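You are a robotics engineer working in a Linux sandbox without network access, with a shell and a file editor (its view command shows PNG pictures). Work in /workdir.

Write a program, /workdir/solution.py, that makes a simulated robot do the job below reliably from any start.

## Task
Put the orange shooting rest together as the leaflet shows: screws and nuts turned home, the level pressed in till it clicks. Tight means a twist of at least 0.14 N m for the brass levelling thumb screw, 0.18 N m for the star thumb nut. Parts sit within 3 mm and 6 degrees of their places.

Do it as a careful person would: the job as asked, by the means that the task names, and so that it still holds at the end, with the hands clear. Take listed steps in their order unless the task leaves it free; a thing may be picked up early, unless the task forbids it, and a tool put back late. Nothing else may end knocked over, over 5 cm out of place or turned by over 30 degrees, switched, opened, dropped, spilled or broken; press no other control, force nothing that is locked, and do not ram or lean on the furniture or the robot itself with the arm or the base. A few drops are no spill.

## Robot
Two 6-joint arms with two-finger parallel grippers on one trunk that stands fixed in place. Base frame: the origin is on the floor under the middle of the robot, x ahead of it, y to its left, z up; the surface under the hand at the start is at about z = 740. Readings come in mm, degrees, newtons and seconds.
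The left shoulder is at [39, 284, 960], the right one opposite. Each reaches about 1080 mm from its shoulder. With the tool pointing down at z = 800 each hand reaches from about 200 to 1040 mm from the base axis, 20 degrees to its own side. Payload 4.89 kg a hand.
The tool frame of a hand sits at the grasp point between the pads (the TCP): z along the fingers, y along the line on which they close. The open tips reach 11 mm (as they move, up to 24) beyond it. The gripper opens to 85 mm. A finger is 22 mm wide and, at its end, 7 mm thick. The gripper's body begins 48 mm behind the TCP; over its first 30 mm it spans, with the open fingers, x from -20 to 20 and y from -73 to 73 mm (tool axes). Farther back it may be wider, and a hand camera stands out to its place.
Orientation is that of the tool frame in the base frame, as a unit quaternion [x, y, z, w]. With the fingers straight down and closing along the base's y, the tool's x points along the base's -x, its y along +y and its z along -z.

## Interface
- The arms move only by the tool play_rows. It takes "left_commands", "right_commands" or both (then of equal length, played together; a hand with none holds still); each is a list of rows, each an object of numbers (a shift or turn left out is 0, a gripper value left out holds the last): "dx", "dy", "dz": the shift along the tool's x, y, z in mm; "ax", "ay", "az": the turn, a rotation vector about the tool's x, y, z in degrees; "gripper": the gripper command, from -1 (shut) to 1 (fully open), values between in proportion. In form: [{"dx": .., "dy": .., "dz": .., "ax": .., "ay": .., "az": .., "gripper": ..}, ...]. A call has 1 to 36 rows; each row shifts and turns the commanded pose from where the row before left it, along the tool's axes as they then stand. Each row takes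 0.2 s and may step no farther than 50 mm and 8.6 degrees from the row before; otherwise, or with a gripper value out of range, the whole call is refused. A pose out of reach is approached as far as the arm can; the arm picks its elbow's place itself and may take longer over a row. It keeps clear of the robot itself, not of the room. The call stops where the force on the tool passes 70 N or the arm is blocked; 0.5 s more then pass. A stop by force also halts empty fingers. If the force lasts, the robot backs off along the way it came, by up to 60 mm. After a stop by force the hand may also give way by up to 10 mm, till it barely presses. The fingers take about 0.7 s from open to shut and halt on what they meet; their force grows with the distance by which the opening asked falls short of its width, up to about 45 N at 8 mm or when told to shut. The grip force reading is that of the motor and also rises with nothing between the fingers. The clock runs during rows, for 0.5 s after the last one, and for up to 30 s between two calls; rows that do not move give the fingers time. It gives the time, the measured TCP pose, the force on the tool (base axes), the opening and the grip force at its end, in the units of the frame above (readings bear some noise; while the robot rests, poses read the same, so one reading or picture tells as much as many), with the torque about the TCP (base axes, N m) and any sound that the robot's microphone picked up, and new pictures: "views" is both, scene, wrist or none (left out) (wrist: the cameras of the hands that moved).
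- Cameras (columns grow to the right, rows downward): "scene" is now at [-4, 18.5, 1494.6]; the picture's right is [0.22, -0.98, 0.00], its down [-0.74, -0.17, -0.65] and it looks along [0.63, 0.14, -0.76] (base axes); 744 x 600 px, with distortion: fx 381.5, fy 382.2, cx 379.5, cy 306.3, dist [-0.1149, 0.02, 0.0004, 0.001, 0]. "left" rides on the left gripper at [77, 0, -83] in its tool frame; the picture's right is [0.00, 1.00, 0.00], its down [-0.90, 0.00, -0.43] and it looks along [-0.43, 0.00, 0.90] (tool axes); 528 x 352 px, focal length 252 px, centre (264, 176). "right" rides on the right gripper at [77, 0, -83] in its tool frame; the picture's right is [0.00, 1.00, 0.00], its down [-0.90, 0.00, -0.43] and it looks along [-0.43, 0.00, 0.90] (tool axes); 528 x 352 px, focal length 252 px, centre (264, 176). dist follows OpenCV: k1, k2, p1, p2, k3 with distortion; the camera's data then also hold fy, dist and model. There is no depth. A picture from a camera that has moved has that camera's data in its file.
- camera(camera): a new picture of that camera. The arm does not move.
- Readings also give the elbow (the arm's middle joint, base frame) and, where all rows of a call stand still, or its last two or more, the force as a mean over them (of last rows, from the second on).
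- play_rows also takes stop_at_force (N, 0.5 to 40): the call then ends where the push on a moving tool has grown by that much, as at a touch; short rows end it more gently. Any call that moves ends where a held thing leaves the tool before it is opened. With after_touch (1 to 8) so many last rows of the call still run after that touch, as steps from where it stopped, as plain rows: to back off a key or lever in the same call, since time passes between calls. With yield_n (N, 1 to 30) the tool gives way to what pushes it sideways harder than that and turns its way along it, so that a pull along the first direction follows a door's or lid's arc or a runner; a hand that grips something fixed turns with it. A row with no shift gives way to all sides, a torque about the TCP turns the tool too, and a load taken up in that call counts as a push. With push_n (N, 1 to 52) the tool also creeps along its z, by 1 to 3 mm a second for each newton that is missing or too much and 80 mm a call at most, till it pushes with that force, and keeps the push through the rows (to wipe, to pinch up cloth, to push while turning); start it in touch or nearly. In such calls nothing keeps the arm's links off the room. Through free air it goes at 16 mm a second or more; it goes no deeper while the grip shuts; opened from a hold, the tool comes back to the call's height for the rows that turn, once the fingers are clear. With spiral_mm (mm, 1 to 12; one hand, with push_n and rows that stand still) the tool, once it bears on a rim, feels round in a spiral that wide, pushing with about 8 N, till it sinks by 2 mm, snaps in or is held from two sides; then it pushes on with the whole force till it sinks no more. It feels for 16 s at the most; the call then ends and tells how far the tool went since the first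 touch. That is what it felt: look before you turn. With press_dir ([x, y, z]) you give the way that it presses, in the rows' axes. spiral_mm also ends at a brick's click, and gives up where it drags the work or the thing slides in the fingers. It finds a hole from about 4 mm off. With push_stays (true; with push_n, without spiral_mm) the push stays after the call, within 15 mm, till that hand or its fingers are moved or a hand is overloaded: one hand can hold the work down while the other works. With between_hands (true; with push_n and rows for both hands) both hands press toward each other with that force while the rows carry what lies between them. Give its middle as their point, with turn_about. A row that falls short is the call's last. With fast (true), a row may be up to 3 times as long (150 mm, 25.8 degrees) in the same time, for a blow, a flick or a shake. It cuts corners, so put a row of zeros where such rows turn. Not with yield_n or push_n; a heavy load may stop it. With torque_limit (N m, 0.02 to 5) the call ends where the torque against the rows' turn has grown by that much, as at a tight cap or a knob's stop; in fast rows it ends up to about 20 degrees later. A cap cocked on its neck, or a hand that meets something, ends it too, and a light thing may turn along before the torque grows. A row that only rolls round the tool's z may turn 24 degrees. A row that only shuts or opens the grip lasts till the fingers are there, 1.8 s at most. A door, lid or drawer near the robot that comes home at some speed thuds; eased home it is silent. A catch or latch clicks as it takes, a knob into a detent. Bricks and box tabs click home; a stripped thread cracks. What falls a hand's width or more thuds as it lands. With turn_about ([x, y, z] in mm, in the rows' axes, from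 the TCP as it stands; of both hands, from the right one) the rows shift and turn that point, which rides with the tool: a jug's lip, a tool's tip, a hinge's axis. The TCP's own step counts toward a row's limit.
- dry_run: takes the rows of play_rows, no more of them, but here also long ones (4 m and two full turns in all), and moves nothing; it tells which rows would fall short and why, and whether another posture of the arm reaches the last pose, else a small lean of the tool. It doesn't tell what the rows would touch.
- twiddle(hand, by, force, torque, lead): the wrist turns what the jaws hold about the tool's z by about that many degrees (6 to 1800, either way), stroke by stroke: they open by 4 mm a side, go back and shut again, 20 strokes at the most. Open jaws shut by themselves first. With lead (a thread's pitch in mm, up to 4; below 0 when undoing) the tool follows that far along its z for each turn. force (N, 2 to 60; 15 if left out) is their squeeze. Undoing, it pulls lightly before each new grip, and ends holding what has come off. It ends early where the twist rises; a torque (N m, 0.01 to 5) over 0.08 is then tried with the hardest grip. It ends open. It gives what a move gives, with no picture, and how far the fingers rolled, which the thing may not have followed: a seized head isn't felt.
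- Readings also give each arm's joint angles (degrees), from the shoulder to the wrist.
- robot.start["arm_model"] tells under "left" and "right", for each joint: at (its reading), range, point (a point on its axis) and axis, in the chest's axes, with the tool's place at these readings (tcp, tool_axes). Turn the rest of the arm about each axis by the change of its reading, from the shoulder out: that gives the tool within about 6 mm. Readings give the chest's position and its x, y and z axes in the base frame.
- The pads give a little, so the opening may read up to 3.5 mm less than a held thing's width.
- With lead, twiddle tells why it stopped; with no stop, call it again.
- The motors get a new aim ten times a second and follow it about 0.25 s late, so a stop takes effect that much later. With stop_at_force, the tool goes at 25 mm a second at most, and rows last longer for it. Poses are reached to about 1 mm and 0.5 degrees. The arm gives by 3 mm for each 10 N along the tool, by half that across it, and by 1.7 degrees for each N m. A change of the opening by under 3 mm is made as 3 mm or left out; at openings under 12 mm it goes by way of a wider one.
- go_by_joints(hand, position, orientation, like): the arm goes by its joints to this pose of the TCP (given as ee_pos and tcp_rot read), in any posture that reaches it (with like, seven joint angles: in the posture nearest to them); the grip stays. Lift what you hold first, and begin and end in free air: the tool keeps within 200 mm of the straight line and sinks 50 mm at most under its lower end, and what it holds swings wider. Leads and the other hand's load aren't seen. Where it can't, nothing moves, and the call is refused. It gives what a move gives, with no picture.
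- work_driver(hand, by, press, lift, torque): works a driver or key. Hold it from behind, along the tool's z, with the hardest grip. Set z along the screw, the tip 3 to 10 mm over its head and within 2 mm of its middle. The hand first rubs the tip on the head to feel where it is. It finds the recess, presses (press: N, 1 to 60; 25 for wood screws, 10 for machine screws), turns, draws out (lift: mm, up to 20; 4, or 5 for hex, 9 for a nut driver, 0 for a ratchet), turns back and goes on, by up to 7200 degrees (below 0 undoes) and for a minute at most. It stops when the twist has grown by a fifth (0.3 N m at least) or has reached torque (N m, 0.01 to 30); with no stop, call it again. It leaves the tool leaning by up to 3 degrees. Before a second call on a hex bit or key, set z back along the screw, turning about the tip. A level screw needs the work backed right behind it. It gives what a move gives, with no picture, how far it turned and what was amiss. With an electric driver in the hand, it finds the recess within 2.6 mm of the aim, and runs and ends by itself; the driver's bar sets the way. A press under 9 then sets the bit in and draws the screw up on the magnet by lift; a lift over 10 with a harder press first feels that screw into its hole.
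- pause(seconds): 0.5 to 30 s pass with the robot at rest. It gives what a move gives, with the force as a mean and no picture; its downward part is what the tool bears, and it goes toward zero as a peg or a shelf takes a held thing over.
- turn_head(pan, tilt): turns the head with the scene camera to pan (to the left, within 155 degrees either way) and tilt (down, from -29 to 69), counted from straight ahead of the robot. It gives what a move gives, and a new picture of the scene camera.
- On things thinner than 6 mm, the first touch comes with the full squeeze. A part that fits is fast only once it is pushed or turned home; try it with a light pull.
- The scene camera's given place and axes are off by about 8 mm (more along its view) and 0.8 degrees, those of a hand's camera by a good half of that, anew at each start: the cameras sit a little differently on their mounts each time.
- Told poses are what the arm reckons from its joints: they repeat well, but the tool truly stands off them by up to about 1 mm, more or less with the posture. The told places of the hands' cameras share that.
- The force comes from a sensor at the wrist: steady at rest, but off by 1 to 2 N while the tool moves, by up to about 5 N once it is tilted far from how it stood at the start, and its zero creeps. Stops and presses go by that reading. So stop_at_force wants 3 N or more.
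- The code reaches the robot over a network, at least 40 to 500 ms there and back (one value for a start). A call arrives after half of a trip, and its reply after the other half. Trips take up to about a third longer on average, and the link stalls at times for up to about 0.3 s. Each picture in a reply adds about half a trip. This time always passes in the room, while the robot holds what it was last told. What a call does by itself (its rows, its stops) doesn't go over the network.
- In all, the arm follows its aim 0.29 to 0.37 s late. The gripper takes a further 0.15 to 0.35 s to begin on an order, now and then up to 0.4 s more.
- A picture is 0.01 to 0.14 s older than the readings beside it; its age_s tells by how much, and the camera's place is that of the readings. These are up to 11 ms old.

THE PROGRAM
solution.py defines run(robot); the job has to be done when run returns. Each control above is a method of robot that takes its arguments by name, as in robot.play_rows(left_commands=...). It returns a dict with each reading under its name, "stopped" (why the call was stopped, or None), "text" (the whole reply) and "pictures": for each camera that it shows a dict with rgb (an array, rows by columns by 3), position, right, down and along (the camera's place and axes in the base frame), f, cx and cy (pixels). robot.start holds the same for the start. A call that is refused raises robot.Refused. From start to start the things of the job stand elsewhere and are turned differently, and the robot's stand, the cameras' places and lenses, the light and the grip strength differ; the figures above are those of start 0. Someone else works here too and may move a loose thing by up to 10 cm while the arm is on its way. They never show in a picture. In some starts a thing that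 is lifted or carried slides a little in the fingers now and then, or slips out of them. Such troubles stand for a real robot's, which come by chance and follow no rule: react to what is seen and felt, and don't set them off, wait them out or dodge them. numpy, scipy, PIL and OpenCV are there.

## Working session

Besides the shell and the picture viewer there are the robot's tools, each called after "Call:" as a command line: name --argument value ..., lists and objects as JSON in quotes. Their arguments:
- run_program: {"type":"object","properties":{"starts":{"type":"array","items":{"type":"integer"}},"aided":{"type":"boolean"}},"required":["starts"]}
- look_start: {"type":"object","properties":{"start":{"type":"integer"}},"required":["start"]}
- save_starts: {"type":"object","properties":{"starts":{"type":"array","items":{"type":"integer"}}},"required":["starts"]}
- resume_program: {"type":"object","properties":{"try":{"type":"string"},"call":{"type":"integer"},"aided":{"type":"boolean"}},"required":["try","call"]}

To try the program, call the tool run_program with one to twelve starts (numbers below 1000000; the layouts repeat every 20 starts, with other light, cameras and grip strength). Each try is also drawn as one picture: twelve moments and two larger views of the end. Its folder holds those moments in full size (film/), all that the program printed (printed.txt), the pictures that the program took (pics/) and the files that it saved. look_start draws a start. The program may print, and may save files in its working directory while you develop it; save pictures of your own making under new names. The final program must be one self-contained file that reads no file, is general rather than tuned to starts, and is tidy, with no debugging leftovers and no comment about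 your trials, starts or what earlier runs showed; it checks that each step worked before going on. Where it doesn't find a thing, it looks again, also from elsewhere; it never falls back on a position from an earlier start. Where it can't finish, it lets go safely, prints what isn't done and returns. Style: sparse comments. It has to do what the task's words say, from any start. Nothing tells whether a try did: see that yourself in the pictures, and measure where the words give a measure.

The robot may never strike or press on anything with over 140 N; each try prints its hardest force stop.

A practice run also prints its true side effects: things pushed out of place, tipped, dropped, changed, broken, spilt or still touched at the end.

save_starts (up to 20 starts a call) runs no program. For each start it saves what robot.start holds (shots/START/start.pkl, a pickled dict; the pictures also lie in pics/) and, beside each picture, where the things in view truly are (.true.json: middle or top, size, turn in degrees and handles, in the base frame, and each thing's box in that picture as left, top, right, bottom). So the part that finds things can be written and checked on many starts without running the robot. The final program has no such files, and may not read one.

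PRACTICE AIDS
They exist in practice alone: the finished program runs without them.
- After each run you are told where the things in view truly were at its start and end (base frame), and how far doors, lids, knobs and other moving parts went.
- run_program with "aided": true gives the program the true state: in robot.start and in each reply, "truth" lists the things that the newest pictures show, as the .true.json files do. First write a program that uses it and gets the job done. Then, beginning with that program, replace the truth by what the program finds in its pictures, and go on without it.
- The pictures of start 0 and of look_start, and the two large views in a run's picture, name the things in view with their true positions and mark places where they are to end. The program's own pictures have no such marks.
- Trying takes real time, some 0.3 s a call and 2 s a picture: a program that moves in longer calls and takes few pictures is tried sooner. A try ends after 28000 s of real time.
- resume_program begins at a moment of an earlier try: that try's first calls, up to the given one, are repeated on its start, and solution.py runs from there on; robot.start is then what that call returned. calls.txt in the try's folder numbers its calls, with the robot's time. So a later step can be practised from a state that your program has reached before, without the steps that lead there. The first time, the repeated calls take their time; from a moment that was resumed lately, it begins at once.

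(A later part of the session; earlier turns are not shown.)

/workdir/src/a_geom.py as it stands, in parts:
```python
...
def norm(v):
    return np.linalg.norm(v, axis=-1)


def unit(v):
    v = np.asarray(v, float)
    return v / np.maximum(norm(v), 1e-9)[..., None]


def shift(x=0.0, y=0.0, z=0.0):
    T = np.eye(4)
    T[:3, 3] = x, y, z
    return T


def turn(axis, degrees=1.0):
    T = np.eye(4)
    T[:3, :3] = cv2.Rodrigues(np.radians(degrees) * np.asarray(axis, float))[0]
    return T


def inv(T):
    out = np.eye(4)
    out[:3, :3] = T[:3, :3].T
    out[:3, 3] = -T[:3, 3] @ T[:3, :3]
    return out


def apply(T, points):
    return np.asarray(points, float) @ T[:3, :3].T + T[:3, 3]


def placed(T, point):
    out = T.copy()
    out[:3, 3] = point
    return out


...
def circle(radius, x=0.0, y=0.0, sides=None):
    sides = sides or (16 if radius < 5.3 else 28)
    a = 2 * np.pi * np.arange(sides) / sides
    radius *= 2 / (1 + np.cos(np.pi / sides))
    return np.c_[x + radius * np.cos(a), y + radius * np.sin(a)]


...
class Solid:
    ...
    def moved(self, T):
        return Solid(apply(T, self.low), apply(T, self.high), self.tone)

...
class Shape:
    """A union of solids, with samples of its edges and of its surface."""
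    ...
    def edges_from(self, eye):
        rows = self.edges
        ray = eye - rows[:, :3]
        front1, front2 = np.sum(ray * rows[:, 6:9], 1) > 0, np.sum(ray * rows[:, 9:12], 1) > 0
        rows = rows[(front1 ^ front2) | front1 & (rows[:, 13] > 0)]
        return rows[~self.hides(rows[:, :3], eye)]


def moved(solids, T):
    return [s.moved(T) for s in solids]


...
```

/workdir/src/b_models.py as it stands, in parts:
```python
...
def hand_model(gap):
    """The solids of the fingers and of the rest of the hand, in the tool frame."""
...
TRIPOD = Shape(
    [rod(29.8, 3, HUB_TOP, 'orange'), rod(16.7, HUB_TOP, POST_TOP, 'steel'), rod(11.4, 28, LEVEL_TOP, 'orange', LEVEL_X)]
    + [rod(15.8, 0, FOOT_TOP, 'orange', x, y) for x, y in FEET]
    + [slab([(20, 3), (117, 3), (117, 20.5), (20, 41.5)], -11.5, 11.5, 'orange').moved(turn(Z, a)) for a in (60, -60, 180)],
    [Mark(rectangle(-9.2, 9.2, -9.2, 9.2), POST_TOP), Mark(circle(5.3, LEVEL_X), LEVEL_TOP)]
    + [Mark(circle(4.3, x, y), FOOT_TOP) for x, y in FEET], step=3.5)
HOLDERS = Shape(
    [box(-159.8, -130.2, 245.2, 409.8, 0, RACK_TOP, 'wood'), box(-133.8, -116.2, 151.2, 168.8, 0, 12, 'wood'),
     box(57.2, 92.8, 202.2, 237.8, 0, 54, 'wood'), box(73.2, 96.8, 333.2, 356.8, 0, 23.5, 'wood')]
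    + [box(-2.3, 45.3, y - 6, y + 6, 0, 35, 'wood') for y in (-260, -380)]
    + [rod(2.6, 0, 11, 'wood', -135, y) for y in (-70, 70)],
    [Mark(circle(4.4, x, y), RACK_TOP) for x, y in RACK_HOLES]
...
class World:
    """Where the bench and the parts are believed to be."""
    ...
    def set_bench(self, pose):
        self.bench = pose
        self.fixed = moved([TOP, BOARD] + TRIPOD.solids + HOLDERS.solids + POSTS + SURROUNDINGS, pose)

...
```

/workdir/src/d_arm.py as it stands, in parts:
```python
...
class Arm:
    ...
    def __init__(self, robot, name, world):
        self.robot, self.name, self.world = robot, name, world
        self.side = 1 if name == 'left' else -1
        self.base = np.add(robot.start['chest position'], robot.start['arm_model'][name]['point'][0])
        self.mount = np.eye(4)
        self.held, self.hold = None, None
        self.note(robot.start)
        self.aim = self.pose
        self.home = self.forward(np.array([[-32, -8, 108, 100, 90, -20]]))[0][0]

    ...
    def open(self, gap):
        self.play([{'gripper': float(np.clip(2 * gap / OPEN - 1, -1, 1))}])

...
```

View /workdir/pics/a.png

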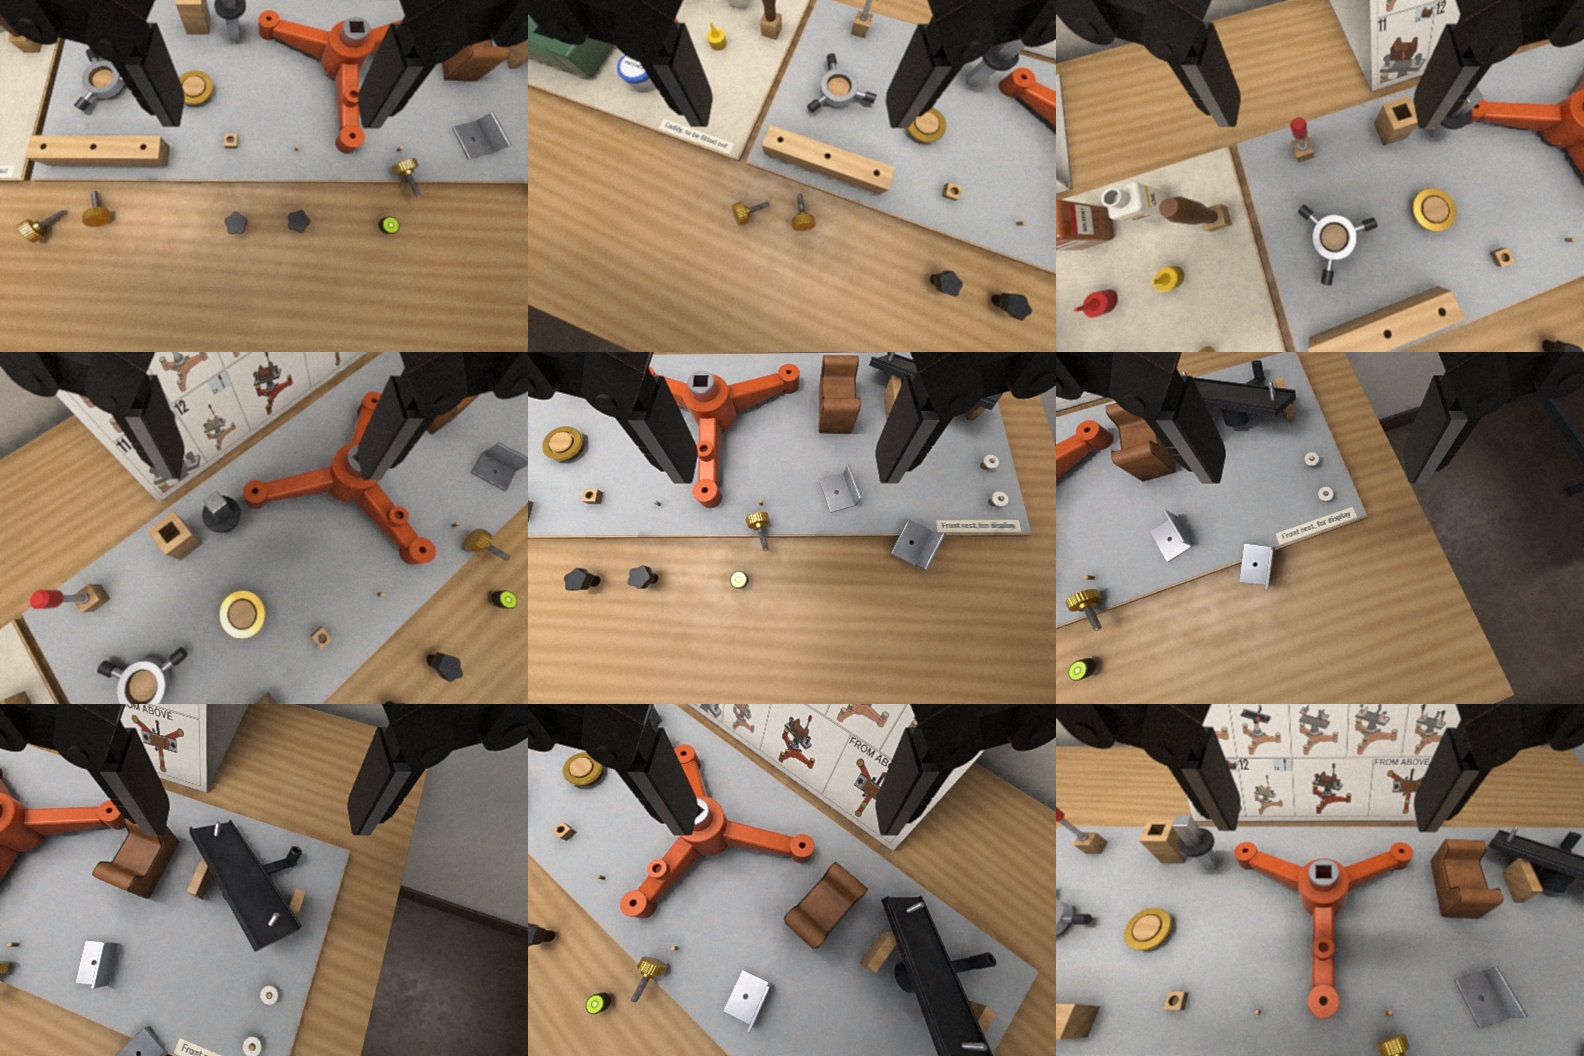

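Call:
run_program --starts '[5,6,9,14,15,10,1,18]' --aided true

```text
start 5: the program ran to its end; ended at 195 s after 137 calls; force stops 0; side effects: none; picture: runs/009_start5/film.png
truly, at the start (base frame, mm): brass thrust ring middle [680.0, 335.0, 764.0], turned -90.0 degrees; height wheel middle [690.0, 455.0, 767.0], turned -90.0 degrees; square column middle [830.0, 262.0, 772.0], turned 51.0 degrees; black bag cradle middle [806.0, -209.0, 782.0], turned -113.0 degrees; red tipped stop pin middle [810.0, 465.0, 798.0], turned -90.0 degrees; steel side jaw middle [537.0, -195.0, 764.0], turned -104.0 degrees; white nylon washer middle [645.0, -265.0, 765.0], turned -90.0 degrees; steel side jaw middle [497.0, -136.0, 754.0], turned -89.0 degrees; white nylon washer middle [590.0, -265.0, 765.0], turned -90.0 degrees; leather sand bag middle [775.0, -60.0, 780.0], turned 0.0 degrees; brass levelling thumb screw middle [503.0, 495.0, 751.0], turned -79.0 degrees; brass levelling thumb screw middle [497.0, 166.0, 751.0], turned 60.0 degrees; brass levelling thumb screw middle [502.0, 285.0, 755.0], turned 45.0 degrees; round spirit level middle [509.0, 188.0, 749.0], turned 30.0 degrees; star thumb nut middle [529.0, 389.0, 756.0], turned 82.0 degrees; star thumb nut middle [480.0, -55.0, 756.0], turned -161.0 degrees
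truly, at the end (base frame, mm): brass thrust ring middle [680.0, 335.0, 764.0], turned -90.0 degrees; height wheel middle [690.0, 455.0, 767.0], turned -90.0 degrees; square column middle [830.0, 262.0, 772.0], turned 51.0 degrees; black bag cradle middle [806.0, -209.0, 782.0], turned -113.0 degrees; red tipped stop pin middle [810.0, 465.0, 798.0], turned -90.0 degrees; steel side jaw middle [537.0, -195.0, 764.0], turned -104.0 degrees; white nylon washer middle [645.0, -265.0, 765.0], turned -90.0 degrees; steel side jaw middle [497.0, -136.0, 754.0], turned -89.0 degrees; white nylon washer middle [590.0, -265.0, 765.0], turned -90.0 degrees; leather sand bag middle [775.0, -60.0, 780.0], turned 0.0 degrees; brass levelling thumb screw middle [503.0, 495.0, 751.0], turned -79.0 degrees; brass levelling thumb screw middle [497.0, 166.0, 751.0], turned 60.0 degrees; brass levelling thumb screw middle [502.0, 285.0, 755.0], turned 45.0 degrees; round spirit level middle [509.0, 188.0, 749.0], turned 30.0 degrees; star thumb nut middle [503.0, 441.0, 756.0], turned 84.0 degrees; star thumb nut middle [480.0, -55.0, 756.0], turned -161.0 degrees

start 6: the program ran to its end; ended at 169 s after 107 calls; force stops 0; side effects: none; picture: runs/009_start6/film.png
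truly, at the start (base frame, mm): brass thrust ring middle [580.0, 285.0, 764.0], turned -90.0 degrees; height wheel middle [590.0, 405.0, 767.0], turned -90.0 degrees; square column middle [656.0, 259.0, 799.0], turned -114.0 degrees; black bag cradle middle [738.0, -269.0, 781.0], turned -54.0 degrees; red tipped stop pin middle [710.0, 415.0, 798.0], turned -90.0 degrees; steel side jaw middle [430.0, -168.0, 762.0], turned -156.0 degrees; white nylon washer middle [545.0, -315.0, 765.0], turned -90.0 degrees; steel side jaw middle [385.0, -331.0, 754.0], turned 160.0 degrees; white nylon washer middle [490.0, -315.0, 765.0], turned -90.0 degrees; leather sand bag middle [675.0, -110.0, 780.0], turned 0.0 degrees; brass levelling thumb screw middle [528.0, 407.0, 766.0], turned 3.0 degrees; brass levelling thumb screw middle [415.0, 219.0, 751.0], turned 179.0 degrees; brass levelling thumb screw middle [512.0, 283.0, 767.0], turned -56.0 degrees; round spirit level middle [420.0, 389.0, 749.0], turned -179.0 degrees; star thumb nut middle [511.0, -112.0, 768.0], turned -152.0 degrees; star thumb nut middle [386.0, -278.0, 754.0], turned 63.0 degrees
truly, at the end (base frame, mm): brass thrust ring middle [580.0, 285.0, 764.0], turned -90.0 degrees; height wheel middle [590.0, 405.0, 767.0], turned -90.0 degrees; square column middle [656.0, 259.0, 799.0], turned -114.0 degrees; black bag cradle middle [738.0, -269.0, 781.0], turned -54.0 degrees; red tipped stop pin middle [710.0, 415.0, 798.0], turned -90.0 degrees; steel side jaw middle [430.0, -168.0, 762.0], turned -156.0 degrees; white nylon washer middle [545.0, -315.0, 765.0], turned -90.0 degrees; steel side jaw middle [385.0, -331.0, 754.0], turned 160.0 degrees; white nylon washer middle [490.0, -315.0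, 765.0], turned -90.0 degrees; leather sand bag middle [675.0, -110.0, 780.0], turned 0.0 degrees; brass levelling thumb screw middle [528.0, 407.0, 766.0], turned 3.0 degrees; brass levelling thumb screw middle [415.0, 219.0, 751.0], turned 179.0 degrees; brass levelling thumb screw middle [512.0, 283.0, 767.0], turned -56.0 degrees; round spirit level middle [420.0, 389.0, 749.0], turned -179.0 degrees; star thumb nut middle [511.0, -112.0, 768.0], turned -152.0 degrees; star thumb nut middle [386.0, -278.0, 754.0], turned 63.0 degrees

start 9: the program ran to its end; ended at 199 s after 137 calls; force stops 0; side effects: none; picture: runs/009_start9/film.png
truly, at the start (base frame, mm): brass thrust ring middle [680.0, 235.0, 764.0], turned -90.0 degrees; height wheel middle [690.0, 355.0, 767.0], turned -90.0 degrees; square column middle [758.0, 213.0, 799.0], turned 163.0 degrees; black bag cradle middle [773.0, -300.0, 787.0], turned -90.0 degrees; red tipped stop pin middle [810.0, 365.0, 798.0], turned -90.0 degrees; steel side jaw middle [528.0, -80.0, 762.0], turned 114.0 degrees; white nylon washer middle [645.0, -365.0, 765.0], turned -90.0 degrees; steel side jaw middle [532.0, -198.0, 762.0], turned -109.0 degrees; white nylon washer middle [590.0, -365.0, 765.0], turned -90.0 degrees; leather sand bag middle [762.0, -161.0, 780.0], turned -23.0 degrees; brass levelling thumb screw middle [504.0, 276.0, 751.0], turned -119.0 degrees; brass levelling thumb screw middle [475.0, 63.0, 751.0], turned -108.0 degrees; brass levelling thumb screw middle [501.0, 431.0, 755.0], turned 114.0 degrees; round spirit level middle [506.0, 41.0, 749.0], turned -83.0 degrees; star thumb nut middle [495.0, -4.0, 756.0], turned -32.0 degrees; star thumb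 nut middle [482.0, 192.0, 756.0], turned -153.0 degrees
truly, at the end (base frame, mm): brass thrust ring middle [680.0, 235.0, 764.0], turned -90.0 degrees; height wheel middle [690.0, 355.0, 767.0], turned -90.0 degrees; square column middle [758.0, 213.0, 799.0], turned 163.0 degrees; black bag cradle middle [773.0, -300.0, 787.0], turned -90.0 degrees; red tipped stop pin middle [810.0, 365.0, 798.0], turned -90.0 degrees; steel side jaw middle [528.0, -80.0, 762.0], turned 114.0 degrees; white nylon washer middle [645.0, -365.0, 765.0], turned -90.0 degrees; steel side jaw middle [532.0, -198.0, 762.0], turned -109.0 degrees; white nylon washer middle [590.0, -365.0, 765.0], turned -90.0 degrees; leather sand bag middle [762.0, -161.0, 780.0], turned -23.0 degrees; brass levelling thumb screw middle [504.0, 276.0, 751.0], turned -119.0 degrees; brass levelling thumb screw middle [475.0, 63.0, 751.0], turned -108.0 degrees; brass levelling thumb screw middle [476.0, 518.0, 751.0], turned 157.0 degrees; round spirit level middle [506.0, 41.0, 749.0], turned -83.0 degrees; star thumb nut middle [495.0, -4.0, 756.0], turned -32.0 degrees; star thumb nut middle [482.0, 192.0, 756.0], turned -153.0 degrees

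start 14: the program ran to its end; ended at 165 s after 107 calls; force stops 0; side effects: none; picture: runs/009_start14/film.png
truly, at the start (base frame, mm): brass thrust ring middle [730.0, 235.0, 764.0], turned -90.0 degrees; height wheel middle [740.0, 355.0, 767.0], turned -90.0 degrees; square column middle [825.0, 214.0, 803.0], turned -122.0 degrees; black bag cradle middle [857.0, -310.0, 782.0], turned 20.0 degrees; red tipped stop pin middle [860.0, 365.0, 798.0], turned -90.0 degrees; steel side jaw middle [535.0, -43.0, 754.0], turned -58.0 degrees; white nylon washer middle [695.0, -365.0, 765.0], turned -90.0 degrees; steel side jaw middle [690.0, -302.0, 766.0], turned 148.0 degrees; white nylon washer middle [640.0, -365.0, 765.0], turned -90.0 degrees; leather sand bag middle [825.0, -160.0, 780.0], turned 0.0 degrees; brass levelling thumb screw middle [549.0, 449.0, 751.0], turned 114.0 degrees; brass levelling thumb screw middle [578.0, 260.0, 750.0], turned 98.0 degrees; brass levelling thumb screw middle [562.0, 153.0, 755.0], turned 31.0 degrees; round spirit level middle [543.0, 397.0, 749.0], turned 155.0 degrees; star thumb nut middle [605.0, 75.0, 768.0], turned -173.0 degrees; star thumb nut middle [585.0, -211.0, 756.0], turned -123.0 degrees
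truly, at the end (base frame, mm): brass thrust ring middle [730.0, 235.0, 764.0], turned -90.0 degrees; height wheel middle [740.0, 355.0, 767.0], turned -90.0 degrees; square column middle [825.0, 214.0, 803.0], turned -122.0 degrees; black bag cradle middle [857.0, -310.0, 782.0], turned 20.0 degrees; red tipped stop pin middle [860.0, 365.0, 798.0], turned -90.0 degrees; steel side jaw middle [535.0, -43.0, 754.0], turned -58.0 degrees; white nylon washer middle [695.0, -365.0, 765.0], turned -90.0 degrees; steel side jaw middle [690.0, -302.0, 766.0], turned 148.0 degrees; white nylon washer middle [640.0, -365.0, 765.0], turned -90.0 degrees; leather sand bag middle [825.0, -160.0, 780.0], turned 0.0 degrees; brass levelling thumb screw middle [549.0, 449.0, 751.0], turned 114.0 degrees; brass levelling thumb screw middle [578.0, 260.0, 750.0], turned 98.0 degrees; brass levelling thumb screw middle [562.0, 153.0, 755.0], turned 31.0 degrees; round spirit level middle [543.0, 397.0, 749.0], turned 155.0 degrees; star thumb nut middle [605.0, 75.0, 768.0], turned -173.0 degrees; star thumb nut middle [585.0, -211.0, 756.0], turned -123.0 degrees

start 15: the program ran to its end; ended at 195 s after 137 calls; force stops 0; side effects: none; picture: runs/009_start15/film.png
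truly, at the start (base frame, mm): brass thrust ring middle [680.0, 235.0, 764.0], turned -90.0 degrees; height wheel middle [690.0, 355.0, 767.0], turned -90.0 degrees; square column middle [800.0, 206.0, 801.0], turned 119.0 degrees; black bag cradle middle [827.0, -310.0, 781.0], turned 166.0 degrees; red tipped stop pin middle [810.0, 365.0, 798.0], turned -90.0 degrees; steel side jaw middle [520.0, -206.0, 761.0], turned -123.0 degrees; white nylon washer middle [645.0, -365.0, 765.0], turned -90.0 degrees; steel side jaw middle [530.0, -413.0, 761.0], turned -6.0 degrees; white nylon washer middle [590.0, -365.0, 765.0], turned -90.0 degrees; leather sand bag middle [776.0, -150.0, 780.0], turned 4.0 degrees; brass levelling thumb screw middle [482.0, 339.0, 751.0], turned -88.0 degrees; brass levelling thumb screw middle [519.0, 214.0, 751.0], turned 53.0 degrees; brass levelling thumb screw middle [605.0, 273.0, 767.0], turned -149.0 degrees; round spirit level middle [513.0, -66.0, 749.0], turned -99.0 degrees; star thumb nut middle [498.0, 265.0, 756.0], turned -97.0 degrees; star thumb nut middle [550.0, 142.0, 768.0], turned -72.0 degrees
truly, at the end (base frame, mm): brass thrust ring middle [680.0, 235.0, 764.0], turned -90.0 degrees; height wheel middle [690.0, 355.0, 767.0], turned -90.0 degrees; square column middle [800.0, 206.0, 801.0], turned 119.0 degrees; black bag cradle middle [827.0, -310.0, 781.0], turned 166.0 degrees; red tipped stop pin middle [810.0, 365.0, 798.0], turned -90.0 degrees; steel side jaw middle [520.0, -206.0, 761.0], turned -123.0 degrees; white nylon washer middle [645.0, -365.0, 765.0], turned -90.0 degrees; steel side jaw middle [530.0, -413.0, 761.0], turned -6.0 degrees; white nylon washer middle [590.0, -365.0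, 765.0], turned -90.0 degrees; leather sand bag middle [776.0, -150.0, 780.0], turned 4.0 degrees; brass levelling thumb screw middle [482.0, 339.0, 751.0], turned -88.0 degrees; brass levelling thumb screw middle [519.0, 214.0, 751.0], turned 53.0 degrees; brass levelling thumb screw middle [605.0, 273.0, 767.0], turned -149.0 degrees; round spirit level middle [513.0, -66.0, 749.0], turned -99.0 degrees; star thumb nut middle [498.0, 265.0, 756.0], turned -97.0 degrees; star thumb nut middle [550.0, 142.0, 768.0], turned -72.0 degrees

start 10: the program ran to its end; ended at 228 s after 137 calls; force stops 0; side effects: none; picture: runs/009_start10/film.png
truly, at the start (base frame, mm): brass thrust ring middle [580.0, 235.0, 764.0], turned -90.0 degrees; height wheel middle [590.0, 355.0, 767.0], turned -90.0 degrees; square column middle [711.0, 200.0, 799.0], turned 21.0 degrees; black bag cradle middle [672.0, -390.0, 786.0], turned -99.0 degrees; red tipped stop pin middle [710.0, 365.0, 798.0], turned -90.0 degrees; steel side jaw middle [429.0, -113.0, 762.0], turned 161.0 degrees; white nylon washer middle [545.0, -365.0, 765.0], turned -90.0 degrees; steel side jaw middle [431.0, -343.0, 763.0], turned 122.0 degrees; white nylon washer middle [490.0, -365.0, 765.0], turned -90.0 degrees; leather sand bag middle [675.0, -160.0, 780.0], turned 0.0 degrees; brass levelling thumb screw middle [403.0, 204.0, 751.0], turned -109.0 degrees; brass levelling thumb screw middle [512.0, 270.0, 767.0], turned 76.0 degrees; brass levelling thumb screw middle [388.0, 122.0, 751.0], turned 109.0 degrees; round spirit level middle [429.0, 382.0, 749.0], turned 98.0 degrees; star thumb nut middle [530.0, -159.0, 768.0], turned 101.0 degrees; star thumb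 nut middle [426.0, -233.0, 756.0], turned -146.0 degrees
truly, at the end (base frame, mm): brass thrust ring middle [580.0, 235.0, 764.0], turned -90.0 degrees; height wheel middle [590.0, 355.0, 767.0], turned -90.0 degrees; square column middle [711.0, 200.0, 799.0], turned 21.0 degrees; black bag cradle middle [672.0, -390.0, 786.0], turned -99.0 degrees; red tipped stop pin middle [710.0, 365.0, 798.0], turned -90.0 degrees; steel side jaw middle [429.0, -113.0, 762.0], turned 161.0 degrees; white nylon washer middle [545.0, -365.0, 765.0], turned -90.0 degrees; steel side jaw middle [431.0, -343.0, 763.0], turned 122.0 degrees; white nylon washer middle [490.0, -365.0, 765.0], turned -90.0 degrees; leather sand bag middle [675.0, -160.0, 780.0], turned 0.0 degrees; brass levelling thumb screw middle [403.0, 204.0, 751.0], turned -109.0 degrees; brass levelling thumb screw middle [540.0, 305.0, 767.0], turned 143.0 degrees; brass levelling thumb screw middle [388.0, 122.0, 751.0], turned 109.0 degrees; round spirit level middle [429.0, 382.0, 749.0], turned 98.0 degrees; star thumb nut middle [530.0, -159.0, 768.0], turned 101.0 degrees; star thumb nut middle [426.0, -233.0, 756.0], turned -146.0 degrees

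start 1: the program ran to its end; ended at 203 s after 138 calls; force stops 0; side effects: none; picture: runs/009_start1/film.png
truly, at the start (base frame, mm): brass thrust ring middle [580.0, 235.0, 764.0], turned -90.0 degrees; height wheel middle [590.0, 355.0, 767.0], turned -90.0 degrees; square column middle [726.0, 182.0, 799.0], turned -96.0 degrees; black bag cradle middle [694.0, -314.0, 782.0], turned 116.0 degrees; red tipped stop pin middle [710.0, 365.0, 798.0], turned -90.0 degrees; steel side jaw middle [413.0, -3.0, 760.0], turned 139.0 degrees; white nylon washer middle [545.0, -365.0, 765.0], turned -90.0 degrees; steel side jaw middle [454.0, -259.0, 766.0], turned 15.0 degrees; white nylon washer middle [490.0, -365.0, 765.0], turned -90.0 degrees; leather sand bag middle [656.0, -144.0, 780.0], turned 179.0 degrees; brass levelling thumb screw middle [418.0, 317.0, 751.0], turned -90.0 degrees; brass levelling thumb screw middle [413.0, 377.0, 751.0], turned -100.0 degrees; brass levelling thumb screw middle [447.0, 155.0, 756.0], turned 106.0 degrees; round spirit level middle [406.0, 206.0, 749.0], turned 158.0 degrees; star thumb nut middle [455.0, 197.0, 768.0], turned -93.0 degrees; star thumb nut middle [430.0, -135.0, 756.0], turned 169.0 degrees
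truly, at the end (base frame, mm): brass thrust ring middle [580.0, 235.0, 764.0], turned -90.0 degrees; height wheel middle [590.0, 355.0, 767.0], turned -90.0 degrees; square column middle [726.0, 182.0, 799.0], turned -96.0 degrees; black bag cradle middle [694.0, -314.0, 782.0], turned 116.0 degrees; red tipped stop pin middle [710.0, 365.0, 798.0], turned -90.0 degrees; steel side jaw middle [413.0, -3.0, 760.0], turned 139.0 degrees; white nylon washer middle [545.0, -365.0, 765.0], turned -90.0 degrees; steel side jaw middle [454.0, -259.0, 766.0], turned 15.0 degrees; white nylon washer middle [490.0, -365.0, 765.0], turned -90.0 degrees; leather sand bag middle [656.0, -144.0, 780.0], turned 179.0 degrees; brass levelling thumb screw middle [418.0, 317.0, 751.0], turned -90.0 degrees; brass levelling thumb screw middle [413.0, 377.0, 751.0], turned -100.0 degrees; brass levelling thumb screw middle [447.0, 155.0, 756.0], turned 106.0 degrees; round spirit level middle [406.0, 206.0, 749.0], turned 158.0 degrees; star thumb nut middle [455.0, 197.0, 768.0], turned -93.0 degrees; star thumb nut middle [430.0, -135.0, 756.0], turned 169.0 degrees

start 18: the program ran to its end; ended at 151 s after 107 calls; force stops 0; side effects: none; picture: runs/009_start18/film.png
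truly, at the start (base frame, mm): brass thrust ring middle [630.0, 335.0, 764.0], turned -90.0 degrees; height wheel middle [640.0, 455.0, 767.0], turned -90.0 degrees; square column middle [706.0, 297.0, 799.0], turned -132.0 degrees; black bag cradle middle [745.0, -296.0, 783.0], turned 161.0 degrees; red tipped stop pin middle [760.0, 465.0, 798.0], turned -90.0 degrees; steel side jaw middle [517.0, -70.0, 766.0], turned -78.0 degrees; white nylon washer middle [595.0, -265.0, 765.0], turned -90.0 degrees; steel side jaw middle [466.0, -283.0, 754.0], turned 28.0 degrees; white nylon washer middle [540.0, -265.0, 765.0], turned -90.0 degrees; leather sand bag middle [750.0, -84.0, 780.0], turned -65.0 degrees; brass levelling thumb screw middle [455.0, 461.0, 751.0], turned 33.0 degrees; brass levelling thumb screw middle [475.0, 386.0, 751.0], turned 55.0 degrees; brass levelling thumb screw middle [449.0, 346.0, 751.0], turned 4.0 degrees; round spirit level middle [476.0, 147.0, 749.0], turned 20.0 degrees; star thumb nut middle [470.0, 46.0, 756.0], turned 107.0 degrees; star thumb nut middle [438.0, 270.0, 756.0], turned 49.0 degrees
truly, at the end (base frame, mm): brass thrust ring middle [630.0, 335.0, 764.0], turned -90.0 degrees; height wheel middle [640.0, 455.0, 767.0], turned -90.0 degrees; square column middle [706.0, 297.0, 799.0], turned -132.0 degrees; black bag cradle middle [745.0, -296.0, 783.0], turned 161.0 degrees; red tipped stop pin middle [760.0, 465.0, 798.0], turned -90.0 degrees; steel side jaw middle [517.0, -70.0, 766.0], turned -78.0 degrees; white nylon washer middle [595.0, -265.0, 765.0], turned -90.0 degrees; steel side jaw middle [466.0, -283.0, 754.0], turned 28.0 degrees; white nylon washer middle [540.0, -265.0, 765.0],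 turned -90.0 degrees; leather sand bag middle [750.0, -84.0, 780.0], turned -65.0 degrees; brass levelling thumb screw middle [455.0, 461.0, 751.0], turned 33.0 degrees; brass levelling thumb screw middle [475.0, 386.0, 751.0], turned 55.0 degrees; brass levelling thumb screw middle [449.0, 346.0, 751.0], turned 4.0 degrees; round spirit level middle [476.0, 147.0, 749.0], turned 20.0 degrees; star thumb nut middle [470.0, 46.0, 756.0], turned 107.0 degrees; star thumb nut middle [438.0, 270.0, 756.0], turned 49.0 degrees
```

```bash
cd /workdir && cat > src/c_vision.py <<'EOF'


# ---------------------------------------------------------------- pictures

# Mean and spread of log red/green, log blue/green and log brightness, counted from the board's grey.
TONES = {
    'board': [((0, 0, -0.05), (0.035, 0.04, 0.14))],
    'wood': [((0.3, -0.45, -0.1), (0.06, 0.12, 0.2))],
    'orange': [((0.85, -0.5, -0.5), (0.2, 0.2, 0.3))],
    'brass': [((0.3, -1.0, -0.3), (0.12, 0.35, 0.4))],
    'steel': [((0.03, -0.02, -0.25), (0.08, 0.1, 0.4))],
    'black': [((0.03, -0.02, -1.2), (0.12, 0.14, 0.45))],
    'leather': [((0.5, -0.45, -0.7), (0.12, 0.14, 0.3))],
    'white': [((0.02, -0.04, 0.15), (0.05, 0.07, 0.2))],
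    'green': [((-0.2, -0.9, 0.2), (0.12, 0.5, 0.25))],
    'red': [((1.2, 0, -0.8), (0.35, 0.2, 0.35))],
    'hole': [((0.1, -0.1, -0.9), (0.2, 0.25, 0.6))],
}


def pose_of(picture):
    u, _, vt = np.linalg.svd(np.c_[picture['right'], picture['down'], picture['along']])
    T = shift(*picture['position'])
    T[:3, :3] = u @ vt
    return T


def sample(image, uv):
    uv = uv.astype(np.float32)
    return cv2.remap(image, uv[..., 0], uv[..., 1], cv2.INTER_LINEAR, borderMode=cv2.BORDER_REPLICATE)


def likelihood(colour, tone):
    total = 0.03
    for mean, spread in TONES.get(tone, [((0.2, -0.3, -0.3), (0.4, 0.5, 0.6))]):
        d = np.sum(((colour - np.float32(mean)) / np.float32(spread)) ** 2, -1)
        total = total + (1 + d / 6) ** -4.5 / np.float32(14 * np.prod(spread) * len(TONES.get(tone, [0])))
    return np.log(total)


class View:
    """A picture from a hand camera, and what the known things lead one to expect in it."""

    def __init__(self, picture, arm):
        self.arm, self.tool, self.gap, self.told = arm, arm.pose, arm.gap, pose_of(picture)
        self.focal, self.middle = picture['f'], np.array([picture['cx'], picture['cy']])
        self.image = cv2.GaussianBlur(np.sqrt(picture['rgb'].astype(np.float32) / 255 + 0.01), (0, 0), 0.7)
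        self.size = np.array(self.image.shape[1::-1])
        self.place(arm.mount)

    def place(self, mount):
        self.pose = self.told @ mount
        self.eye, self.back = self.pose[:3, 3], inv(self.pose)

    def project(self, points):
        local = apply(self.back, points)
        depth = np.maximum(local[..., 2], 1)
        return local[..., :2] / depth[..., None] * self.focal + self.middle, depth

    def render(self, solids):
        """The depth and the number of the nearest solid at each pixel."""
        u, v = ((np.arange(0.5, n, 2, dtype=np.float32) - c) / self.focal for n, c in zip(self.size, self.middle))
        depth, index = np.full((len(v), len(u)), 3000, np.float32), np.full((len(v), len(u)), -1, np.int16)
        for i, s in enumerate(solids):
            uv, z = self.project(s.corners)
            least, most = (uv.min(0), uv.max(0) + 2) if z.min() > 1 else ((0, 0), self.size)
            (u0, v0), (u1, v1) = np.clip([least, most], 0, self.size).astype(int) // 2
            if z.max() > 1 and u0 < u1 and v0 < v1:
                n = (s.normals @ self.pose[:3, :3]).astype(np.float32)[..., None, None]
                rate = n[:, 0] * u[u0:u1] + (n[:, 1] * v[v0:v1, None] + n[:, 2] + 1e-7)
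                room = (s.offsets - s.normals @ self.eye).astype(np.float32)
                if room.min() < 0:
                    near = rate / np.where(abs(room) < 1e-3, 1e-3, room)[:, None, None]
                    enter = near[room < 0].min(0)
                    hit = (enter > near[room >= 0].max(0)) & (enter * depth[v0:v1, u0:u1] > 1)
                    depth[v0:v1, u0:u1][hit], index[v0:v1, u0:u1][hit] = 1 / enter[hit], i
        return [a.repeat(2, 0).repeat(2, 1) for a in (depth, index)]

    def expect(self, solids, margin=3):
        """Takes the solids as the background against which a thing is looked for."""
        self.place(self.arm.mount)
        fingers, body = hand_model(round(self.gap))
        hand = cv2.erode(self.render(moved(fingers + body[:-3], self.tool))[0], np.ones((2 * margin + 1,) * 2))
        depth, index = self.render(solids)
        self.depth = np.minimum(depth, hand)
        self.depth[:3], self.depth[-3:], self.depth[:, :3], self.depth[:, -3:] = 0, 0, 0, 0
        self.behind = np.array([s.tone for s in solids] + [None], object)
        self.index = np.where(self.depth < depth, -1, index)
        self.cache = {}
        return self

    def sees(self, points):
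        uv, depth = self.project(points)
        u, v = np.moveaxis(np.clip(uv + 0.5, 0, self.size - 1).astype(int), -1, 0)
        return depth < self.depth[v, u] + 4

    def outline(self, shape, pose):
        """The edge samples in sight: point, pixel, normal, length in pixels and whether on the silhouette."""
        eye = apply(inv(pose), self.eye)
        rows = shape.edges_from(eye)
        points = apply(pose, rows[:, :3])
        uv = self.project(points)[0]
        along = (self.project(apply(pose, rows[:, :3] + 0.1 * rows[:, 3:6]))[0] - uv) * 10
        ray = eye - rows[:, :3]
        rim = np.sum(ray * rows[:, 6:9], 1) * np.sum(ray * rows[:, 9:12], 1) < 0
        return points, uv, unit(along)[:, ::-1] * (-1, 1), norm(along) * rows[:, 12], rim

    def match(self, uv, normal, reach):
        """The offset and strength of the best edge within reach along each normal."""
        steps = np.arange(-reach - 1, reach + 1.01, 0.5)
        line = uv[:, None] + normal[:, None] * steps[:, None]
        side = normal[:, None, ::-1] * (-1, 1)
        left, right = sample(self.image, line - side), sample(self.image, line + side)
        profile = (left + right + sample(self.image, line)) / 3
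        slope = norm(profile[:, 2:] - profile[:, :-2])
        a, b, c = slope[:, :-2], slope[:, 1:-1], slope[:, 2:]
        strength = b ** 2 / (b ** 2 + 0.022 ** 2 + 0.5 * norm(left - right)[:, 2:-2] ** 2) * ((b > a) & (b >= c))
        best = np.argmax(strength * b ** 0.25 * np.exp(-1.45 * (steps[2:-2] / reach) ** 2), 1)
        a, b, c, strength = (k[np.arange(len(uv)), best] for k in (a, b, c, strength))
        return steps[2:-2][best] + 0.25 * (a - c) / np.minimum(a - 2 * b + c, -1e-6) * (strength > 0), strength

    def residuals(self, shape, pose, reach):
        """For each edge sample: its point, the pixels it moves per mm, its offset and its weight."""
        points, uv, normal, length, _ = self.outline(shape, pose)
        seen = self.sees(points)
        if not seen.any():
            return np.zeros((0, 3)), np.zeros((0, 3)), np.zeros(0), np.zeros(0)
        points, uv, normal, length = points[seen], uv[seen], normal[seen], length[seen]
        offset, strength = self.match(uv, normal, reach)
        depth = (points - self.eye) @ self.pose[:3, 2]
        rate = np.c_[normal * self.focal, -np.sum(normal * (uv - self.middle), 1)] / depth[:, None]
        return points, rate @ self.pose[:3, :3].T, offset, strength * np.minimum(length / 4, 1)


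def twist_rows(points, rate, frame):
    """How each edge sample moves when its body is shifted along, and turned about, the frame's axes."""
    return np.c_[rate @ frame[:3, :3], np.radians(np.cross(points - frame[:3, 3], rate)) @ frame[:3, :3]]


def stepped(frame, x):
    return frame @ shift(*x[:3]) @ turn(x[3:6])


def solve(rows, offset, weight, reach, spread, drift):
    """A robust least-squares step, with a prior that pulls back what has drifted."""
    step, prior = np.zeros(len(spread)), 0.5 / np.asarray(spread, float) ** 2
    for _ in range(6):
        w = weight / (1 + ((offset - rows @ step) / (0.3 * reach)) ** 2)
        step = np.linalg.solve(rows.T @ (rows * w[:, None]) + np.diag(prior), rows.T @ (w * offset) - prior * drift)
    return step


def refine(shape, pose, views, spread=(5, 5, 5, 8, 8, 8), frame=None, reaches=(5, 4, 3, 2, 2)):
    """Fits the shape's edges to the pictures; `spread` is how freely it may shift and turn in the frame."""
    frame = shift(*apply(pose, shape.centre)) if frame is None else frame
    local, x = inv(frame) @ pose, np.zeros(6)
    for reach in reaches:
        points, rate, offset, weight = map(np.concatenate, zip(*[v.residuals(shape, pose, reach) for v in views]))
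        x += solve(twist_rows(points, rate, placed(frame, apply(frame, x[:3]))), offset, weight, reach, spread, x)
        pose = stepped(frame, x) @ local
    return pose


def calibrate(arm, views, bench):
    """Fits the camera's mount and the bench's pose to pictures of the bench from several sides."""
    x = np.zeros(12)
    for reach in (14, 10, 7, 5, 4, 3, 2, 2, 2):
        blocks = []
        for view, shape in itertools.product(views, (TRIPOD, HOLDERS)):
            view.place(stepped(np.eye(4), x[6:]))
            points, rate, offset, weight = view.residuals(shape, stepped(bench, x), reach)
            blocks.append((np.c_[twist_rows(points, rate, stepped(bench, x)), -twist_rows(points, rate, view.pose)],
                           offset, weight * (1 if shape is TRIPOD else 0.3)))
        x += solve(*map(np.concatenate, zip(*blocks)), reach, (20, 20, 5, 0.01, 0.01, 3, 3, 3, 4, 0.5, 0.5, 0.5), x)
    arm.mount = stepped(np.eye(4), x[6:])
    return stepped(bench, x), x, blocks
EOF
cat > dev/data.py <<'EOF'
import os; os.environ['OMP_NUM_THREADS']=os.environ['OPENBLAS_NUM_THREADS']='1'
import pickle,glob,time,sys
exec(''.join(open('/workdir/src/%s.py'%n).read() for n in('a_geom','b_models','c_vision')))
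cv2.setNumThreads(1); np.set_printoptions(precision=2,suppress=True,linewidth=170)
STARTS=[0,1,4,5,6,7,9,10,14,15,17,18]
NAME=dict(screw='levelling',level='spirit',ring='ring',wheel='wheel',column='column',cradle='cradle',jaw='jaw',washer='washer',nut=' nut',bag='bag',pin='pin')
def kind_of(n): return [k for k,w in NAME.items() if w in n][0]
class A:
    def __init__(s,n): s.name=n; s.mount=np.eye(4)
def load(st,cal=True):
    d=pickle.load(open(glob.glob('/workdir/runs/00[89]_start%d/data.pkl'%st)[0],'rb'))
    arms={n:A(n) for n in('left','right')}; W=World(); W.set_bench(d['bench'])
    if cal:
        c=pickle.load(open('/workdir/dev/cal.pkl','rb'))[st]
        for n in arms: arms[n].mount=c[n][0]; arms[n].bench=c[n][1]; arms[n].grey=c[n][2]
        W.set_bench(c['left'][1])
    vs=[]
    for v in d['views']:
        if v['tag']=='scene': continue
        a=arms[v['arm']]; a.pose=v['pose']; a.gap=v['gap']
        w=View(v['pic'],a); w.tag=v['tag']; w.rgb=v['pic']['rgb']; vs.append(w)
    return d,W,arms,vs
def overlay(v,items,k=2,box=None,centre=None):
    im=cv2.resize((255*(v.rgb[:,:,::-1]/255.)**.8).astype(np.uint8),None,fx=k,fy=k,interpolation=cv2.INTER_CUBIC)
    for sh,T in items:
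        P,uv=v.outline(sh,T)[:2]
        for p,s in zip((uv+.5)*k-.5,v.sees(P)):
            if 0<p[0]<im.shape[1] and 0<p[1]<im.shape[0]: cv2.circle(im,(int(round(p[0])),int(round(p[1]))),1,(0,255,0) if s else (255,0,255),-1)
    if box: im=cv2.getRectSubPix(im,box,tuple(map(float,v.project(np.array(centre,float))[0]*k)))
    return np.ascontiguousarray(im[::-1,::-1])
def sheet(ims,cols,out='/workdir/pics/a.png'):
    ims=list(ims)
    while len(ims)%cols: ims.append(ims[0]*0)
    cv2.imwrite(out,np.vstack([np.hstack(ims[i:i+cols]) for i in range(0,len(ims),cols)]))
EOF
cat > dev/t1.py <<'EOF'
from data import *
out={}
for st in STARTS:
    d,W,arms,vs=load(st,False); out[st]={}
    for n,a in arms.items():
        t=time.time()
        cv=[v.expect(W.fixed,16) for v in vs if v.arm is a and v.tag=='cal']
        for v in cv: v.depth[v.depth>160]=3000
        B,x,bl=calibrate(a,cv,W.bench)
        r=np.concatenate([b[1] for b in bl[::2]]); w=np.concatenate([b[2] for b in bl[::2]])
        cols=[]
        for v in cv:
            v.expect(W.fixed); cols.append(np.median(np.log(v.rgb[v.behind[v.index]=='board']+1.),0))
        print(st,n,x,'rms %.2f'%np.sqrt(np.sum(w*np.minimum(r*r,1))/w.sum()),'%.1fs'%(time.time()-t),np.exp(np.median(cols,0)).round(),np.std(cols,0))
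        out[st][n]=(a.mount,B,np.median(cols,0))
pickle.dump(out,open('cal.pkl','wb'))
EOF
cd dev && python3 t1.py
```

```text
0 left [ 0.9   0.92  1.21 -0.   -0.   -0.16 -0.81  0.63 -0.65 -0.03  0.09  0.36] rms 0.51 0.5s [125. 122. 116.] [0.04 0.04 0.04]
0 right [ 0.6   0.21 -0.36  0.   -0.    0.02  0.65 -3.32  9.71 -0.25 -0.34  0.14] rms 0.60 0.4s [129. 113. 100.] [0.02 0.02 0.02]
1 left [-0.15 -0.1   0.22  0.    0.    0.14  4.91 -1.01 -4.69  0.01  0.2  -0.01] rms 0.53 0.4s [117. 126. 132.] [0.08 0.08 0.08]
1 right [-0.84 -0.21 -1.2   0.01  0.   -0.05  1.21 -3.89 -2.99  0.69 -0.2   0.57] rms 0.61 0.4s [139. 143. 148.] [0.04 0.04 0.04]
4 left [ 0.57 -0.74  0.21 -0.   -0.    0.48  1.1   2.67  1.77 -0.25 -0.08 -0.48] rms 0.55 0.4s [109. 107. 104.] [0.03 0.03 0.03]
4 right [-0.69  0.22 -0.26  0.   -0.    0.01  4.47 -1.8  -4.5   0.2   0.23 -0.02] rms 0.51 0.4s [109. 106. 102.] [0.05 0.05 0.05]
5 left [ 0.44 -0.3   1.4  -0.    0.    0.12  2.76  3.01 13.21  0.19  0.25 -0.45] rms 0.52 0.4s [135. 134. 137.] [0.08 0.07 0.07]
5 right [ 0.44 -1.17  0.24  0.   -0.01  0.08 -4.05 -1.19 -2.88  0.24  0.41  0.38] rms 0.54 0.3s [137. 139. 145.] [0.06 0.06 0.06]
6 left [-0.48  0.22  1.13 -0.    0.    0.14 -1.03  1.85 -0.26  0.63 -0.07 -0.19] rms 0.58 0.4s [133. 128. 129.] [0.04 0.05 0.05]
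6 right [ 0.05  1.31  0.48  0.   -0.    0.23 -1.45 -3.73 -6.44 -0.07  0.08 -0.32] rms 0.54 0.4s [152. 150. 150.] [0.05 0.05 0.05]
7 left [ 0.77  0.48  0.57  0.    0.   -0.13  2.93 -0.44 -3.91  0.26  0.3  -0.3 ] rms 0.56 0.3s [147. 145. 143.] [0.04 0.04 0.05]
7 right [ 0.74  0.32 -0.86  0.   -0.    0.39 -3.39  0.81  0.23  0.04  0.4  -0.3 ] rms 0.54 0.3s [168. 167. 167.] [0.07 0.07 0.07]
9 left [ 1.07  0.46  1.07 -0.01  0.    0.22 -2.75  0.98 -1.18 -0.13  0.03 -0.66] rms 0.50 0.4s [113. 115. 115.] [0.04 0.04 0.03]
9 right [ 0.54 -0.51 -0.94  0.01  0.    0.16 -2.19 -0.26 -6.34 -0.04  0.4  -0.3 ] rms 0.51 0.4s [131. 135. 139.] [0.05 0.05 0.04]
10 left [ 0.49  0.39  0.15 -0.    0.    0.38  2.51 -0.8  -7.79 -0.52  0.25 -0.1 ] rms 0.52 0.4s [113. 112. 110.] [0.05 0.05 0.05]
10 right [ 0.77 -0.28  0.09  0.   -0.    0.39 -3.17 -0.94  3.44  0.1   0.06 -0.36] rms 0.55 0.4s [125. 128. 128.] [0.07 0.07 0.07]
14 left [-0.77  0.49  0.54  0.    0.01  0.03 -1.7  -4.19  7.45  0.28 -0.11 -0.32] rms 0.54 0.4s [124. 114. 107.] [0.05 0.06 0.06]
14 right [ 0.43  1.82  0.19  0.    0.    0.13  2.07  1.4   0.18 -0.29  0.61 -0.2 ] rms 0.51 0.4s [127. 124. 122.] [0.05 0.06 0.06]
15 left [ 0.36  0.42  0.69 -0.    0.    0.4  -3.39  0.18  1.38  0.05  0.21 -0.44] rms 0.54 0.4s [143. 140. 135.] [0.06 0.06 0.06]
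15 right [ 1.27 -0.51 -0.67  0.   -0.   -0.19 -2.9   5.67 -1.34 -0.45 -0.11  0.23] rms 0.57 0.3s [150. 151. 152.] [0.05 0.05 0.05]
17 left [-0.41  0.54  0.2   0.    0.01  0.81 -0.52  1.33  2.1  -0.03  0.57 -0.26] rms 0.52 0.4s [136. 144. 155.] [0.06 0.06 0.06]
17 right [-0.8   0.03 -1.18  0.    0.   -0.59  2.24  3.65  2.18 -0.12 -0.42  0.17] rms 0.53 0.4s [136. 140. 146.] [0.03 0.03 0.03]
18 left [-0.96  0.31 -1.06  0.    0.01  0.29  0.09 -5.11 -3.25 -0.02  0.47  0.1 ] rms 0.50 0.4s [108. 109. 106.] [0.06 0.06 0.06]
18 right [-0.19  0.55  0.44 -0.   -0.01  0.52  0.84 -4.73  4.38  0.12  0.3  -0.59] rms 0.60 0.4s [128. 125. 120.] [0.01 0.01 0.01]
```

```bash
cd /workdir/dev && cat > t2.py <<'EOF'
from data import *
ims=[]
for st,n in ((0,'right'),(5,'left'),(7,'left'),(17,'left')):
    d,W,arms,vs=load(st)
    v=[v for v in vs if v.arm.name==n and v.tag=='survey'][0]
    v.depth=np.full((352,528),3000.)
    f,b=hand_model(85)
    im=overlay(v,[(Shape(f[:2],step=1.5),v.tool)],3)
    ims.append(im[:450]); print(v.gap)
sheet(ims[:3],1)
EOF
python3 t2.py
```

```text
85.2
85.3
85.1
85.1
```

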